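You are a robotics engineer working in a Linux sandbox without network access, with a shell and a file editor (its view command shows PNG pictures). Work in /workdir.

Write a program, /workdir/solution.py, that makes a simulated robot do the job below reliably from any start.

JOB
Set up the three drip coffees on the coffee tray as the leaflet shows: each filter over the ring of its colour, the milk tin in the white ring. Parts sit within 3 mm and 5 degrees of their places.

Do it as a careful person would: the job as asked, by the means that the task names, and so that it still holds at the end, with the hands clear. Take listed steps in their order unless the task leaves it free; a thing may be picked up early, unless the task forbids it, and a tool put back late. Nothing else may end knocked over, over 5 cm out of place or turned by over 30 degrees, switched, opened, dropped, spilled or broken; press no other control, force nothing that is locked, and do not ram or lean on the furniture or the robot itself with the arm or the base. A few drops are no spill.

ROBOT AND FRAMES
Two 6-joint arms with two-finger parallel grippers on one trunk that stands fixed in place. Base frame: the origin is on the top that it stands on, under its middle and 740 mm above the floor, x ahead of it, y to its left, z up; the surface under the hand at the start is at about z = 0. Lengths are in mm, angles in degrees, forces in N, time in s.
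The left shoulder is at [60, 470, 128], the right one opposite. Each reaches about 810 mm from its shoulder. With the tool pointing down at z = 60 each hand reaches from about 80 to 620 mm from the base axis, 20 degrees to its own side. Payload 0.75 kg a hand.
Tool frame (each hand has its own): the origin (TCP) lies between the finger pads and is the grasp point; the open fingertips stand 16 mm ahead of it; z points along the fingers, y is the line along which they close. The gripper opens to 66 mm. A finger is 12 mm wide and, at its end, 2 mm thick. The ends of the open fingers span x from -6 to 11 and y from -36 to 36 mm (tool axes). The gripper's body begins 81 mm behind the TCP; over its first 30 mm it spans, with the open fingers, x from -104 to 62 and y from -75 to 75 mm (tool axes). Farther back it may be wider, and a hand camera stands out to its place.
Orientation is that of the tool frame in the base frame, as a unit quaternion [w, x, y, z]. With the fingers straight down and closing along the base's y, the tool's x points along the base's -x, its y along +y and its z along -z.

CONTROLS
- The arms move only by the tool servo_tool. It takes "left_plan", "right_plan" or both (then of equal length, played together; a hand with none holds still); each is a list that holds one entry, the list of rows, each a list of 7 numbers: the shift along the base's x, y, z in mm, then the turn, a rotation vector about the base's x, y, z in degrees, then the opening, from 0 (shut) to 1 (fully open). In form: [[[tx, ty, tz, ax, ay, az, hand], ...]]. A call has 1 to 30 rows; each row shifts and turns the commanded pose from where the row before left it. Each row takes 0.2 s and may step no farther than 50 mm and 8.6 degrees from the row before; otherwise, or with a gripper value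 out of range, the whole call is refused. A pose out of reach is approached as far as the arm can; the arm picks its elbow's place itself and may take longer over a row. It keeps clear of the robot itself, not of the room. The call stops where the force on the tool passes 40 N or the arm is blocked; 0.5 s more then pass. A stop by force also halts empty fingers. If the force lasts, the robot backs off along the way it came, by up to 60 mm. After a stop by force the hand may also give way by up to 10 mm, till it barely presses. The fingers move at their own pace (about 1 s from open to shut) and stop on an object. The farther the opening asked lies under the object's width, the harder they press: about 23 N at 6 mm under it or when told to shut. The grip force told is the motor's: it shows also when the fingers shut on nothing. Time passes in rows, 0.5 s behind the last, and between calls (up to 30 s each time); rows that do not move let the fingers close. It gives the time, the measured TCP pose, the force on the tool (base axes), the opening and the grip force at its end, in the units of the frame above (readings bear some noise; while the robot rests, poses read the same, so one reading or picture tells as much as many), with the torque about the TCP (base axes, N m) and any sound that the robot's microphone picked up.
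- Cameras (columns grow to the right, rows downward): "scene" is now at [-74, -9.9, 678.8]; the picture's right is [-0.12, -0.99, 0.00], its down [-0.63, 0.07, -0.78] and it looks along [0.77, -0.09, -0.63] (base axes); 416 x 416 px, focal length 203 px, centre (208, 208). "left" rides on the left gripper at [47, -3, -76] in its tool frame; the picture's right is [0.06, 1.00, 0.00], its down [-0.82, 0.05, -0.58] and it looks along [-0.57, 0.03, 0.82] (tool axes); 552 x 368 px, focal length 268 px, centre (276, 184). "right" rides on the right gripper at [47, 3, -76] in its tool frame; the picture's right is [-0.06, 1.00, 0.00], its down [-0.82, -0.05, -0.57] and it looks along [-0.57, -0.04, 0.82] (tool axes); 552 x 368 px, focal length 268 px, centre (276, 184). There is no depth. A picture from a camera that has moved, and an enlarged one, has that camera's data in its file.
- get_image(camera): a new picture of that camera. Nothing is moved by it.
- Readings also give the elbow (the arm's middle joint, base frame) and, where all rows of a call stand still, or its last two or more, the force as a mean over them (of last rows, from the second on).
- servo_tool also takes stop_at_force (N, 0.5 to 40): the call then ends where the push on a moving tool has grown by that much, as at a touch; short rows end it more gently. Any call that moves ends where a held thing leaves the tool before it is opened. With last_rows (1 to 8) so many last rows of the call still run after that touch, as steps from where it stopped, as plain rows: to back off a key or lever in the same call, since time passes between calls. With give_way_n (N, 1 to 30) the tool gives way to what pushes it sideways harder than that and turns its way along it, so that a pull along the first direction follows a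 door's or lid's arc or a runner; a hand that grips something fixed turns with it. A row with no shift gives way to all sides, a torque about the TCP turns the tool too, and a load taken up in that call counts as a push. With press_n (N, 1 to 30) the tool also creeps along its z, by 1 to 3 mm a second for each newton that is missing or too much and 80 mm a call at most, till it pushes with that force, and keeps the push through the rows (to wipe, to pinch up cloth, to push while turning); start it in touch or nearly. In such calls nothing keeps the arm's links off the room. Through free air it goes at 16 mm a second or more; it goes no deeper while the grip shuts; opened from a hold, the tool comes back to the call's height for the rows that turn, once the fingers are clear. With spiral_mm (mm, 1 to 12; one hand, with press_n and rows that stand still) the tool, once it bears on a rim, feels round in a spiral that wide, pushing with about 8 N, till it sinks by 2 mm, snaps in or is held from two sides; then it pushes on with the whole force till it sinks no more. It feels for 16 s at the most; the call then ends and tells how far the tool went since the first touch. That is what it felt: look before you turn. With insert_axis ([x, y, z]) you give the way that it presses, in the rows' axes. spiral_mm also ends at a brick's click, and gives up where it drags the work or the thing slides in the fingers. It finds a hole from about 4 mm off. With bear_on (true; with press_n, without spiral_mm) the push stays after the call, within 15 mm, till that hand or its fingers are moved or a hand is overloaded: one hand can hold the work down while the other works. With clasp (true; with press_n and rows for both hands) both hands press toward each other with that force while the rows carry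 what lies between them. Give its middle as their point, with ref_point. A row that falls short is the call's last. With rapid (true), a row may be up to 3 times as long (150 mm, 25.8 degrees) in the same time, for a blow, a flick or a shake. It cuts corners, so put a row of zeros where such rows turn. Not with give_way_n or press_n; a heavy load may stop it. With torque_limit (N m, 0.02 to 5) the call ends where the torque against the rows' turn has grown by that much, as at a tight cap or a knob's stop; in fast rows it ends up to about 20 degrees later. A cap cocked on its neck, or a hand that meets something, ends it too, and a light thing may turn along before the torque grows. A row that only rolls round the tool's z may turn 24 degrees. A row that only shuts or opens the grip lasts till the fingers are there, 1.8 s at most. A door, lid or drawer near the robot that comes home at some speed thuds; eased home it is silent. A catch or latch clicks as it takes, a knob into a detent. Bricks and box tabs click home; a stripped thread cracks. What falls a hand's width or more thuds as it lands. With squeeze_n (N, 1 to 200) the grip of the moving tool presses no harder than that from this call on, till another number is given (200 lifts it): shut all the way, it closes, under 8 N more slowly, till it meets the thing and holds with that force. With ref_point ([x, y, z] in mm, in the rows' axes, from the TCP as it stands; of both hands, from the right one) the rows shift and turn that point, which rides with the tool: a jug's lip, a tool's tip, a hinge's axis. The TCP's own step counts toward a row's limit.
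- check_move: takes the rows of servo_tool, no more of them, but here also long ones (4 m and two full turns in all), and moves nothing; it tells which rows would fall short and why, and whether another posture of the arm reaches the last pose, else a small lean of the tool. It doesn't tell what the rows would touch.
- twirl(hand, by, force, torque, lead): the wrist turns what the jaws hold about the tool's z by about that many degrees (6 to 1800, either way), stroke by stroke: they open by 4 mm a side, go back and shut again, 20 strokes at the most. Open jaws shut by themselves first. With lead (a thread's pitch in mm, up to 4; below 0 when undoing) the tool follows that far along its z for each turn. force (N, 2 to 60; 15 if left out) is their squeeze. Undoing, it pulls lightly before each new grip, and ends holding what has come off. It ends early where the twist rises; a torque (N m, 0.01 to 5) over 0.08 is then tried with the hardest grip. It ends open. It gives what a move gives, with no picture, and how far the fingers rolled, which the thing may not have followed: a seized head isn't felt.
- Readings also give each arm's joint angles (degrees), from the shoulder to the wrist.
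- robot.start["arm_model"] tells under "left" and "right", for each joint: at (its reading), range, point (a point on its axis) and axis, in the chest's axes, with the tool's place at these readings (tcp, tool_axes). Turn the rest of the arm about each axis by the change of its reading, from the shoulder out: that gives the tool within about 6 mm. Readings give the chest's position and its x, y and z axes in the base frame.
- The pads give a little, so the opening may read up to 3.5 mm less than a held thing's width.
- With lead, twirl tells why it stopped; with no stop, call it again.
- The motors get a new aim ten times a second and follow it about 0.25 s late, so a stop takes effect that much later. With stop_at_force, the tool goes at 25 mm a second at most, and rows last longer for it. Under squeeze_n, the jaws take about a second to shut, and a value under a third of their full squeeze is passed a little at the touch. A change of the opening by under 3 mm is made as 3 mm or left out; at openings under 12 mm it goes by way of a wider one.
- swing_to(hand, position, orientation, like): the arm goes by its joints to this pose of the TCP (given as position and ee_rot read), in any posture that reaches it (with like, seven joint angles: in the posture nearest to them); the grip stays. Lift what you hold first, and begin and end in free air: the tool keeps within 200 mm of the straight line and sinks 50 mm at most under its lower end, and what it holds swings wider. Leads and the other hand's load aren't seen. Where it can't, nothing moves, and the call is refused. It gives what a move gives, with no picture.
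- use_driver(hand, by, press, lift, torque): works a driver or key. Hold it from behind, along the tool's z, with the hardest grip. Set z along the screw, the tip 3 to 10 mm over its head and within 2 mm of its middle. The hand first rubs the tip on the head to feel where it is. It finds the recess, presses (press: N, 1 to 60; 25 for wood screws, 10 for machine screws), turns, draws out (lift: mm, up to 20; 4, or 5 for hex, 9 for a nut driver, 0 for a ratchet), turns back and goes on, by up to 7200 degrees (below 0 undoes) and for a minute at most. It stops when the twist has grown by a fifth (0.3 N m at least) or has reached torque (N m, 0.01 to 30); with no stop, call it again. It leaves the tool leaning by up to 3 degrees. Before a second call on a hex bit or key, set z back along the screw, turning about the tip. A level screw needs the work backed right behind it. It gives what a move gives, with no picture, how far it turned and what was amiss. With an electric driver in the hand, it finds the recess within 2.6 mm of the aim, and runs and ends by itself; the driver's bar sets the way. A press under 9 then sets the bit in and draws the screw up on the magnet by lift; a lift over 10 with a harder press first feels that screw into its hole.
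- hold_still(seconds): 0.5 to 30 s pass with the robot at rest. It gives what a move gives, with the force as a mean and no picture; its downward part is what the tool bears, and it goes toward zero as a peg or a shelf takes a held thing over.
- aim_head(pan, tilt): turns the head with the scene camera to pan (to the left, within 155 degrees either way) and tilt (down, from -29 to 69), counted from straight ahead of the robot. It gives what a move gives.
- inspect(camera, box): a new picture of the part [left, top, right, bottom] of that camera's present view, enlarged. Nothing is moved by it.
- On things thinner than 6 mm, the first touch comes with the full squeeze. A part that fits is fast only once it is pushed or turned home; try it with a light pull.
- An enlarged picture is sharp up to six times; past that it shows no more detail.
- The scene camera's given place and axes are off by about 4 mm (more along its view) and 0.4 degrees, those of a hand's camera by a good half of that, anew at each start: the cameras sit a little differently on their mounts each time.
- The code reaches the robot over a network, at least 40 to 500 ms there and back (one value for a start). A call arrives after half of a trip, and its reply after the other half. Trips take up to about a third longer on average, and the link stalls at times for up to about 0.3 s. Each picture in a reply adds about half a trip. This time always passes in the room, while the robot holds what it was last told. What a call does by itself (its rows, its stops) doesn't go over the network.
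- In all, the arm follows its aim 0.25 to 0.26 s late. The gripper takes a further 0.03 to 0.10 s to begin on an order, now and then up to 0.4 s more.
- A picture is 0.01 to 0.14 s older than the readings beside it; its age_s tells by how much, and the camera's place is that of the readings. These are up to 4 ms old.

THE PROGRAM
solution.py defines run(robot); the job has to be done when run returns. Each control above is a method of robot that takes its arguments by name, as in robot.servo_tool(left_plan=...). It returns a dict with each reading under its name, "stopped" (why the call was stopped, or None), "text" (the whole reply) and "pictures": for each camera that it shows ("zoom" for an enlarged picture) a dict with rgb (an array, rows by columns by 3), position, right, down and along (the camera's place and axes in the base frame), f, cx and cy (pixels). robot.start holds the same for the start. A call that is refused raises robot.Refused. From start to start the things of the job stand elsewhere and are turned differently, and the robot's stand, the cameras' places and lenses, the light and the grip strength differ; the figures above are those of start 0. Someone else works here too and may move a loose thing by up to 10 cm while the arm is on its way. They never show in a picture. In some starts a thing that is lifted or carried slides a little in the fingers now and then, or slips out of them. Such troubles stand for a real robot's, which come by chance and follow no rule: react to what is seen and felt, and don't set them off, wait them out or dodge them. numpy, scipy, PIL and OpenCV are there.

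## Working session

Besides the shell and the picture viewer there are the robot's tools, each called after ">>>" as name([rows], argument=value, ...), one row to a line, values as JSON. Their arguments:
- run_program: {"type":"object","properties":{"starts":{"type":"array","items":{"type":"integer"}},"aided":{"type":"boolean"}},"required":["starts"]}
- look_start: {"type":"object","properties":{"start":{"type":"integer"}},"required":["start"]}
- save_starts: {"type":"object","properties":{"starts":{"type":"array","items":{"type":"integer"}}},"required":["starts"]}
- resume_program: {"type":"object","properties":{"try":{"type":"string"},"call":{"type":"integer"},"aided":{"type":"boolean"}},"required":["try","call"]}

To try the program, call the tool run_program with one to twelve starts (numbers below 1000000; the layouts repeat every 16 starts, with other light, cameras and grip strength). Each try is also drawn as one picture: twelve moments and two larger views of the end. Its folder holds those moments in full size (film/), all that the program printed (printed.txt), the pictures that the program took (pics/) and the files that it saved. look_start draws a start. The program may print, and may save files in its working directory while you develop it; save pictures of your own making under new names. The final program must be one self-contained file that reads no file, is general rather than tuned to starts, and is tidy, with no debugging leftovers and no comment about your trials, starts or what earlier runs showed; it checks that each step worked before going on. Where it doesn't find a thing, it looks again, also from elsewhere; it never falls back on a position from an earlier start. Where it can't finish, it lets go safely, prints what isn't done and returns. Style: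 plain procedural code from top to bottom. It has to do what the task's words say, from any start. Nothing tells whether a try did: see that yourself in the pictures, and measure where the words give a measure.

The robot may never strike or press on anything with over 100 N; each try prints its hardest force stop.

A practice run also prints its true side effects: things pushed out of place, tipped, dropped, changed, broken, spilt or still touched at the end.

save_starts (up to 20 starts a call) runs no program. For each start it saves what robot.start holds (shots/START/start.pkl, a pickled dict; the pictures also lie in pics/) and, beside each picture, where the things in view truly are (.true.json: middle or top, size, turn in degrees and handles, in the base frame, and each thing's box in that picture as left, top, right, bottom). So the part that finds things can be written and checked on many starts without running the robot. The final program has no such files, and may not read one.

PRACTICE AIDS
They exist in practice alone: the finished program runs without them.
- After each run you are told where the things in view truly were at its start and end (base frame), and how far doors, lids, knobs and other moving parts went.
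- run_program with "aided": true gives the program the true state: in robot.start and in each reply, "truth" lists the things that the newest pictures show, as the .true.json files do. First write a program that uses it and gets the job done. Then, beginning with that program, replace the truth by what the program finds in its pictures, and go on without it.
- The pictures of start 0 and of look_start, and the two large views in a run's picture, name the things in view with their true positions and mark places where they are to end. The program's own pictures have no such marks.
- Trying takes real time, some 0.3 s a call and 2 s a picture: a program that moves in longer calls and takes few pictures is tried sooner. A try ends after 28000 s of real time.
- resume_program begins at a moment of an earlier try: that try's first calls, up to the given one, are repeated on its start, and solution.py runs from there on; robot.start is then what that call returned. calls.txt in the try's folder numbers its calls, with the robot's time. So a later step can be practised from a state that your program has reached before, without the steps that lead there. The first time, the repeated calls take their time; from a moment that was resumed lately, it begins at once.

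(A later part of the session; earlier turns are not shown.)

```bash
cd /workdir && cat dev/build.sh dev/ev.sh && wc -l src/*.py && diff -r src src_v8 | head -400
```

```text
#!/bin/bash
# dev/build.sh [extra files]: solution.py = src parts + extras
cd /workdir
cat src/[a-y]_*.py "$@" > solution.py
python3 -m py_compile solution.py && echo built $(wc -l < solution.py) lines
#!/bin/bash
# events of runs, with the move that they belong to
for r in "$@"; do echo "== $r"; awk '/ MOVE /{m=$0; next} /^ *[0-9]+ [A-Z][A-Z]/{if(m!=""&&$2!="END"&&!($2=="FOUND"&&$4=="least")){print m; m=""} print}' /workdir/runs/$r/notes.txt | cut -c1-220; done
    19 src/a_head.py
   195 src/b_shapes.py
   246 src/c_vision.py
   129 src/d_arm.py
   401 src/e_survey.py
   610 src/f_plan.py
   229 src/g_motion.py
   265 src/h_look.py
   234 src/i_track.py
   255 src/j_job.py
  2583 total
diff -r src/f_plan.py src_v8/f_plan.py
15c15
<          "chamber": ("plate", 8.5, 8.5, 0.9), "disc": ("chamber", 22, 40, 0.9),
---
>          "chamber": ("plate", 8.5, 8.5, 0.9), "disc": ("chamber", 22, 40, 0.5),
112,121d111
< def is_in_chamber(part):
<     return part["kind"] == "disc" and part.get("seat") is not None
< 
< 
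< def too_deep(disc, lean):
<     """By how much a disc lies too deep in its chamber for fingers that lean so much."""
<     lowest = SEATS["disc"][1] + np.interp(lean / DEG, [14, 24, 44, 56], [0, 2.5, 9, 13])
<     return max(0, disc["seat"]["p"][2] + lowest - disc["p"][2])
< 
< 
123,126c113
<     low, top, width, wide, narrow = (SIDE_GRIPS if lean > LEANS[-1] else GRIPS)[part["kind"]]
<     if is_in_chamber(part):
<         low, wide = low + too_deep(part, lean), narrow + 4
<     return low, top, width, wide, narrow
---
>     return (SIDE_GRIPS if lean > LEANS[-1] else GRIPS)[part["kind"]]
176,178c163,165
<     """The part as it is let go at the goal."""
<     if is_in_chamber(goal):
<         return dict(goal, p=goal["p"] + UP * too_deep(goal, lean))
---
>     """The part as it is let go at the goal. Leaning fingers reach less deep into a chamber."""
>     if goal["kind"] == "disc" and goal.get("seat"):
>         return dict(goal, p=goal["p"] + UP * np.interp(lean / DEG, [14, 24, 44, 56], [0, 2.5, 9, 13]))
200,201c187
<         low, top = grip_of(part, lean)[:2]
<         if farthest > 600 + 215 * np.sin(lean + tilt_of(part)) or top - low < 4:
---
>         if farthest > 600 + 215 * np.sin(lean + tilt_of(part)):
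diff -r src/g_motion.py src_v8/g_motion.py
84c84
<         command = command_for(arm, arm["q"], arm["directions"])
---
>         command = arm["read"]
88,93d87
< def check_command(robot, arm):
<     """Gives the command anew if the arm isn't near it: letting go under a load shifts it."""
<     if distance_between(command_for(arm, arm["q"], arm["directions"]), arm["command"]) > 6:
<         swing(robot, arm, arm["command"])
< 
< 
207,210c201
<     hand, held = arm["hand"], arm["held"]
<     if held is None:
<         check_command(robot, arm)
<     start = pose_of(arm)
---
>     hand, held, start = arm["hand"], arm["held"], pose_of(arm)
diff -r src/h_look.py src_v8/h_look.py
224c224
<     if part["share"] < (0.4 if is_in_chamber(part) else 0.6):
---
>     if part["share"] < (0.4 if part["kind"] == "disc" and part.get("seat") else 0.6):
diff -r src/i_track.py src_v8/i_track.py
5c5
< LEEWAY = {"tin": 2.2, "glass": 2.2, "plate": 1.8, "chamber": 1.8, "disc": 2.1, "lid": 2.2}
---
> LEEWAY = {"tin": 2.2, "glass": 2.2, "plate": 1.8, "chamber": 1.8, "disc": 2.7, "lid": 2.2}
95,96c95
<     least = 0.4 if part["kind"] == "glass" else 0.55
<     return bool(view) and part["share"] - borrowed(view, part, standing(world, part)) > least
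---
>     return bool(view) and part["share"] - borrowed(view, part, standing(world, part)) > 0.4
108,125d106
< def search_seats(view, world):
<     """Takes back the parts that were lost at their seats, if the view shows them there."""
<     for part in world["lost"]:
<         kind, ring = part["kind"], part.get("ring")
<         if not (ring and (kind, part["colour"]) in missing_parts(world)
<                 and placed_part(world, kind, ring) is None
<                 and placed_part(world, SEATS[kind][0], ring) is part["seat"]):
<             continue
<         guess = dict(part, p=goal_of(world, kind, ring)["p"], share=0)
<         if (set_level(view, world, guess, guess["p"][2]) > 0.6
<                 or find_again(view, guess, standing(world)) > 0.75):
<             if kind == "chamber":
<                 follow_handles(view, guess, standing(world))
<             part.update(guess)
<             world["parts"].append(part)
<             judge_seat(view, world, part)
< 
< 
137c118,125
<         search_seats(view, world)
---
>         for part in world["lost"][::-1]:
>             if ((part["kind"], part["colour"]) in missing_parts(world) and part.get("ring")
>                     and placed_part(world, part["kind"], part["ring"]) is None
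>                     and placed_part(world, SEATS[part["kind"]][0], part["ring"]) is part["seat"]):
>                 part["share"] = 0
>                 if find_again(view, part, standing(world)) > 0.65:
>                     world["parts"].append(part)
>                     judge_seat(view, world, part)
201c189
<     """Fits a part as standing level at that height. Returns the share of its outline found."""
---
>     """Fits a part anew that is known to stand level at that height."""
204,211c192,193
<     others = standing(world, part)
<     points, tangents = visible_outline(view, part, others, 1.0)
<     if len(points) > 10:
<         twists = twist_grid(*[(0.3 * way, 10) for way in np.eye(6)[:2]])
<         shift_body(part, best_twist(view, points, tangents, twists, part["p"], 0.8)[0], part["p"])
<     unknown = loose([part], [1.5, 1.5, 0.2], [0.05, 0.05, 0.5], part["p"])
<     share, count = fit([(view, part)], [unknown], others, (2, 1.5, 1.5))[0]
<     return share * min(1, count / 20)
---
>     fit([(view, part)], [loose([part], [1.5, 1.5, 0.2], [0.05, 0.05, 0.5], part["p"])],
>         standing(world, part), (2.5, 2, 1.5))
diff -r src/j_job.py src_v8/j_job.py
15,18c15,17
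< def check_hold(robot, world, arm, goal=None):
<     """Looks at the part in the fingers, and at its goal. Returns what went wrong, or None."""
<     seat = goal and goal.get("seat")
<     view = look(robot, world, arm, seat if seat and seat["kind"] != "ring" else None, 0.7)
---
> def check_hold(robot, world, arm, seat=None):
>     """Looks how the part sits in the fingers. Returns what went wrong, or None."""
>     view = look(robot, world, arm, seat, 0.7)
21,24c20
<     tray_moved = view["share"] < 0.3 or any(ring.get("doubted") for ring in world["rings"].values())
<     if goal and on_tray(world, goal["p"][None, :2])[0][0] and tray_moved:
<         return "its place can't be made out"
<     return None
---
>     return "its seat can't be made out" if seat and view["share"] < 0.3 else None
89c85
<         for higher in range(25 if is_in_chamber(goal) else 4):
---
>         for higher in range(25 if goal["kind"] == "disc" and seat else 4):
102a99
>     watched = seat if seat and seat["kind"] != "ring" else None
112c109
<             if (trouble := check_hold(robot, world, arm, goal)) and not anyhow:
---
>             if (trouble := check_hold(robot, world, arm, watched)) and not anyhow:
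151c148
<     """After trouble, sets down what the hand holds on a free spot nearby, well clear of the tray."""
---
>     """After trouble, sets down what the hand holds on a free spot nearby."""
153c150
<     here, tray = pose_of(arm)[0], world["tray"]["p"]
---
>     here = pose_of(arm)[0]
155,156c152
<                    + max(0, 30 - pair[1]) / 4 + stretch(hand, pair[0])
<                    + max(0, 240 - np.linalg.norm(pair[0] - tray)) / 20)
---
>                    + max(0, 30 - pair[1]) / 4 + stretch(hand, pair[0]))
173c169
<     """Takes the hand away from a part that has left it, and looks whether it fell into its seat."""
---
>     """Takes the hand away from a part that has left it, and notes where that part may be."""
176,177d171
<     release(robot, arm, arm["width"] + 6 if still_holds(arm) else grip_of(part, move["lean"])[4])
<     forget(world, part)
179,180c173,176
<         part.update(seat=goal["seat"], ring=goal["ring"])
<         search_seats(look(robot, world, arm), world)
---
>         seated = goal_of(world, part["kind"], goal["ring"])
>         part.update(p=seated["p"], seat=seated["seat"], ring=seated["ring"])
>     forget(world, part)
>     release(robot, arm, arm["width"] + 6 if still_holds(arm) else grip_of(part, move["lean"])[4])
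243a240
>     world = {"arms": {hand: new_arm(hand, robot.start) for hand in HANDS}, "parts": [], "lost": []}
245,246c242
<     reply = robot.servo_tool(left_plan=rows, right_plan=rows)
<     world = {"arms": {hand: new_arm(hand, reply) for hand in HANDS}, "parts": [], "lost": []}
---
>     robot.servo_tool(left_plan=rows, right_plan=rows)
```

```bash
cd /workdir && cp -r src src_v9 && dev/build.sh && (OMP_NUM_THREADS=1 python dev/lint.py 105; dev/ev.sh 032_start100 032_start105 032_start110 032_start131 | grep -E "==|TESTDROP|SEATS|TROUBLE|END" | cut -c1-170 | head -90)
```

```text
built 2583 lines
unused run
dups []
no docstring ['note_reading']
== 032_start100
146 TESTDROP
150 SEATS ['tin:']
150 TROUBLE it slipped out
232 TESTDROP
236 SEATS ['glass:']
236 TROUBLE it slipped out
362 TESTDROP
366 SEATS ['plate:teal']
366 TROUBLE it slipped out
543 TESTDROP
547 SEATS ['chamber:red']
547 TROUBLE it slipped out
694 TESTDROP
698 SEATS ['disc:']
698 TROUBLE it slipped out
789 TESTDROP
793 SEATS ['disc:']
793 TROUBLE it slipped out
873 TESTDROP
877 SEATS ['lid:teal']
877 TROUBLE it slipped out
1049 END cpu 307
== 032_start105
116 TESTDROP
120 SEATS ['tin:']
120 TROUBLE it slipped out
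236 TESTDROP
240 SEATS ['glass:']
240 TROUBLE it slipped out
331 TESTDROP
335 SEATS ['plate:gold']
335 TROUBLE it slipped out
428 TESTDROP
432 SEATS ['chamber:teal']
432 TROUBLE it slipped out
579 TESTDROP
583 SEATS ['disc:']
583 TROUBLE it slipped out
699 TESTDROP
703 SEATS ['disc:']
703 TROUBLE it slipped out
826 TESTDROP
830 SEATS ['lid:gold']
830 TROUBLE it slipped out
925 END cpu 143
== 032_start110
139 TESTDROP
143 SEATS ['tin:']
143 TROUBLE it slipped out
235 TESTDROP
239 SEATS ['glass:']
239 TROUBLE it slipped out
310 TROUBLE it slipped out
404 TESTDROP
408 SEATS ['plate:gold']
408 TROUBLE it slipped out
523 TESTDROP
527 SEATS ['chamber:gold']
527 TROUBLE it slipped out
646 TESTDROP
650 SEATS ['disc:']
650 TROUBLE it slipped out
760 TESTDROP
764 SEATS ['disc:']
764 TROUBLE it slipped out
861 TESTDROP
865 SEATS ['lid:gold']
865 TROUBLE it slipped out
957 END cpu 148
== 032_start131
179 TESTDROP
183 SEATS ['tin:']
183 TROUBLE it slipped out
251 TESTDROP
255 SEATS ['glass:']
255 TROUBLE it slipped out
368 TESTDROP
372 SEATS ['plate:teal']
372 TROUBLE it slipped out
509 TESTDROP
513 SEATS ['chamber:teal']
513 TROUBLE it slipped out
678 TESTDROP
682 SEATS ['disc:']
682 TROUBLE it slipped out
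761 TESTDROP
765 SEATS ['disc:']
765 TROUBLE it slipped out
859 TESTDROP
```

```bash
cd /workdir && cat src/j_job.py
```

```text
# ---------------------------------------------------------------- taking and setting down

PINCH = np.array([0, 0, 10.0])
# A part is let go this far over its seat, so that it isn't dragged along it.
FALL = 2.8


def release(robot, arm, opening):
    """Opens the fingers and draws them back along their length."""
    arm["held"] = None
    set_opening(robot, arm, opening)
    follow(robot, arm, [backed_off(pose_of(arm), BACK_OFF)])


def check_hold(robot, world, arm, goal=None):
    """Looks at the part in the fingers, and at its goal. Returns what went wrong, or None."""
    seat = goal and goal.get("seat")
    view = look(robot, world, arm, seat if seat and seat["kind"] != "ring" else None, 0.7)
    if arm["held"]["share"] + tint_credit(view, arm["held"]) < 0.35:
        return "it can't be made out in the fingers"
    tray_moved = view["share"] < 0.3 or any(ring.get("doubted") for ring in world["rings"].values())
    if goal and on_tray(world, goal["p"][None, :2])[0][0] and tray_moved:
        return "its place can't be made out"
    return None


def still_holds(arm):
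    return arm["width"] > arm["gripped"] - 6


def take(robot, world, arm, move):
    """Grips and lifts the part. Returns what went wrong, or None."""
    part = move["part"]
    low, _, width, wide, _ = grip_of(part, move["lean"])
    arm["opening"] = wide
    planned = gripping(part, move["lean"], move["take"])
    if not travel(robot, world, arm, backed_off(planned, BACK_OFF)):
        return "the hand didn't get to it"
    if not check_place(robot, world, arm, part, 1.0, 0.3 if tilt_of(part) < DEG else 3.0):
        forget(world, part)
        return "it isn't where it was"
    pose = gripping(part, move["lean"], move["take"])
    if distance_between(planned, pose) > 20 or any(other.get("doubted") for other in standing(world)):
        return "things have moved"
    pose = leaned(arm["hand"], pose, 3)
    if not (follow(robot, arm, [backed_off(pose, 16)])
            and ease_to(robot, arm, pose, PINCH, pose[1][:, 2], 1.3)):
        release(robot, arm, wide)
        return "the fingers didn't get round it"
    set_opening(robot, arm, 0)
    if abs(arm["width"] + 1 - width) > 4.5:
        release(robot, arm, wide)
        forget(world, part)
        return "the fingers didn't close on it"
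    pose = pose_of(arm)
    pinched = part["p"] + part["R"][:, 2] * low
    part["p"] = part["p"] - pose[1][:, 1] * ((pinched - pose[0]) @ pose[1][:, 1])
    arm.update(held=part, hold=hold_of(pose, part), gripped=arm["width"])
    lifted = shifted(pose, (LIFT + depth_of(part)) * UP)
    part.update(seat=None, ring=None, costs={})
    if not (follow(robot, arm, [lifted]) and still_holds(arm)):
        return "it didn't come up with the hand"
    return check_hold(robot, world, arm)


def present_goal(world, move):
    """The move's goal by the latest knowledge of its seat."""
    goal = move["goal"]
    if goal.get("ring") is None:
        return goal
    return setting_down(goal_of(world, goal["kind"], goal["ring"]), move["lean"], move["put"])


def putting(world, arm, move):
    """The tool's pose that brings the part, as it is held, to its goal; None if there is none."""
    hand, (place, held_axes), goal = arm["hand"], arm["hold"], present_goal(world, move)
    seat, opening = goal.get("seat"), grip_of(goal, move["lean"])[4]
    others = [part for part in standing(world, arm["held"]) if part is not seat]
    for swerve in (0,) if goal["kind"] == "chamber" and seat else (0, 10, -10, 20, -20):
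        axes = gripping(goal, move["lean"], move["put"] + swerve * DEG)[1]
        axes = aligning(axes @ held_axes[:, 2], goal["R"][:, 2]) @ axes
        if goal["kind"] == "chamber" and seat:
            axes = about_z(within_half_turn(yaw_of(goal["R"]) - yaw_of(axes @ held_axes))) @ axes
        level = axes
        for _ in range(3):
            axes = leaned(hand, (goal["p"] - axes @ place, axes), 3)[1]
        if np.linalg.norm(turn_of(axes @ level.T)) > 2.5 * DEG:
            continue
        for higher in range(25 if is_in_chamber(goal) else 4):
            pose = goal["p"] - axes @ place + higher * UP, axes
            points, margins = robot_points(hand, [pose, backed_off(pose, 20)], opening)
            if (reach_left(hand, pose) > 0
                    and clearance(points, margins, others, [world["leaflet"]]).min() > -2
                    and clearance(points, margins, [seat] if seat else [], world["ground"]).min() > -1):
                return pose
    return None


def put(robot, world, arm, move, anyhow=False):
    """Carries the held part to its goal and lowers it. Returns what went wrong, or None."""
    hand, goal = arm["hand"], move["goal"]
    seat = goal.get("seat")
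    for _ in range(3):
        if (pose := putting(world, arm, move)) is None:
            return "it has shifted too far in the fingers"
        rim = goal["p"][2] + move["rise"] - HOVER
        gate = max(0, rim - place_of(pose, arm["hold"][0])[2])
        over = leaned(hand, shifted(pose, (gate + HOVER) * UP), 5)
        if not (travel(robot, world, arm, over, anyhow) and still_holds(arm)):
            return "it didn't get to its place"
        for height, tolerance in ((FALL, 0.7), (FALL, 0.9)) if seat else ((1.5, 3),):
            if (trouble := check_hold(robot, world, arm, goal)) and not anyhow:
                return trouble
            if (pose := putting(world, arm, move)) is None:
                return "it has shifted too far in the fingers"
            arrived = ease_to(robot, arm, shifted(pose, height * UP), arm["hold"][0], -UP, tolerance,
                              gate - height)
            if not still_holds(arm):
                return "it slipped out"
            if not arrived:
                break
        if arrived or anyhow:
            return None
        follow(robot, arm, [over])
    return "it doesn't go into its seat"


def let_go(robot, world, arm, move):
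    """Opens the fingers, backs off, and looks whether the part stands where it should."""
    part, goal = arm["held"], move["goal"]
    part.update(carried(pose_of(arm), arm["hold"]))
    release(robot, arm, grip_of(part, move["lean"])[4])
    if goal.get("ring"):
        height = goal_of(world, part["kind"], goal["ring"])["p"][2]
    else:
        height = resting(world, part["p"][None, :2])[0][0, 2]
    if not goal.get("stays_lying"):
        part.update(p=np.r_[part["p"][:2], height], R=aligning(part["R"][:, 2], UP) @ part["R"],
                    seat=goal.get("seat"), ring=goal.get("ring"))
    if not (view := check_place(robot, world, arm, part, [2, 2, 1], [1.5, 1.5, 3])):
        forget(world, part)
        return "it isn't where it was let go"
    if goal.get("ring"):
        judge_seat(view, world, part)
    elif rests_level(world, part):
        set_level(view, world, part, height)
    return None


def set_aside(robot, world, arm, move):
    """After trouble, sets down what the hand holds on a free spot nearby, well clear of the tray."""
    part, hand = arm["held"], arm["hand"]
    here, tray = pose_of(arm)[0], world["tray"]["p"]
    spots = sorted(free_spots(world, part), key=lambda pair: np.linalg.norm((pair[0] - here)[:2]) / 50
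                   + max(0, 30 - pair[1]) / 4 + stretch(hand, pair[0])
                   + max(0, 240 - np.linalg.norm(pair[0] - tray)) / 20)
    for spot, _ in spots[::2]:
        if not still_holds(arm):
            break
        azimuth = heading_of(hand, spot)
        upright = dict(part, p=spot, R=np.eye(3), seat=None, ring=None)
        stop = setting_down(upright, move["lean"], azimuth)
        if move["goal"].get("stays_lying"):
            stop = laid_at(move["goal"], spot, azimuth)
        aside = dict(move, goal=stop, put=azimuth, rise=HOVER)
        if putting(world, arm, aside) and put(robot, world, arm, aside, anyhow=True) is None:
            let_go(robot, world, arm, aside)
            return
    lose(robot, world, arm, move)


def lose(robot, world, arm, move):
    """Takes the hand away from a part that has left it, and looks whether it fell into its seat."""
    part, goal = arm["held"], move["goal"]
    part.update(carried(pose_of(arm), arm["hold"]))
    release(robot, arm, arm["width"] + 6 if still_holds(arm) else grip_of(part, move["lean"])[4])
    forget(world, part)
    if goal.get("ring") and np.linalg.norm((part["p"] - goal["p"])[:2]) < 20:
        part.update(seat=goal["seat"], ring=goal["ring"])
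        search_seats(look(robot, world, arm), world)


def do_move(robot, world, move):
    """Takes a part and sets it down. Returns what went wrong, or None."""
    arm, part = world["arms"][move["hand"]], move["part"]
    if not make_ready(robot, world, arm):
        return "the hand's camera doesn't make out the table"
    trouble = take(robot, world, arm, move) or put(robot, world, arm, move)
    if trouble is None:
        return let_go(robot, world, arm, move)
    if arm["held"] and not still_holds(arm):
        lose(robot, world, arm, move)
        return "it slipped out"
    part.setdefault("failed", []).append(move)
    if arm["held"]:
        set_aside(robot, world, arm, move)
    return trouble


# ---------------------------------------------------------------- the job

MOST_MOVES, MOST_TROUBLES = 70, 14


def name_of(kind, colour):
    return f"{colour} {kind}" if colour else kind


def set_up(robot, world):
    """Moves part after part. It ends when a fresh look shows nothing more that can be done."""
    measure_reach(robot, world)
    search_by_hand(robot, world)
    troubles, just_looked = 0, False
    for _ in range(MOST_MOVES):
        move = next_move(world)
        if move is None and just_looked or troubles == MOST_TROUBLES:
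            return
        trouble = do_move(robot, world, move) if move else None
        if trouble:
            print(f"The {name_of(move['part']['kind'], move['part']['colour'])}: {trouble}.")
            troubles += 1
        just_looked = move is None
        if just_looked:
            for part in list(filter(is_fallen, world["parts"])):
                forget(world, part)
        if trouble or move is None or any(part.get("doubted") for part in standing(world)):
            resurvey(robot, world)


def report(world):
    """Prints what isn't done, if anything."""
    faults = [f"there is no {goal['kind']} at the {goal['ring']} ring"
              for goal in open_goals(world, COUNT)]
    faults += [f"the {part['kind']} at the {part['ring']} ring {part['fault']}"
               for part in world["parts"] if part.get("ring") and part["fault"]]
    if faults:
        print("Not done: " + "; ".join(faults) + ".")
    else:
        print("The three coffees and the tin are set up.")


def run(robot):
    """Clears the head's view, maps the table, sets up the coffees and takes the hands away."""
    rows = [[[0, 0, 20, 0, 0, 0, 1]] * 2]
    reply = robot.servo_tool(left_plan=rows, right_plan=rows)
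    world = {"arms": {hand: new_arm(hand, reply) for hand in HANDS}, "parts": [], "lost": []}
    for hand, arm in world["arms"].items():
        swing(robot, arm, (HOME[hand], pointing(0, 0)))
    if not first_survey(robot, world):
        print("Not done: the coffee tray wasn't found, and nothing was moved.")
        return
    set_up(robot, world)
    for arm in world["arms"].values():
        park(robot, world, arm)
    report(world)
```

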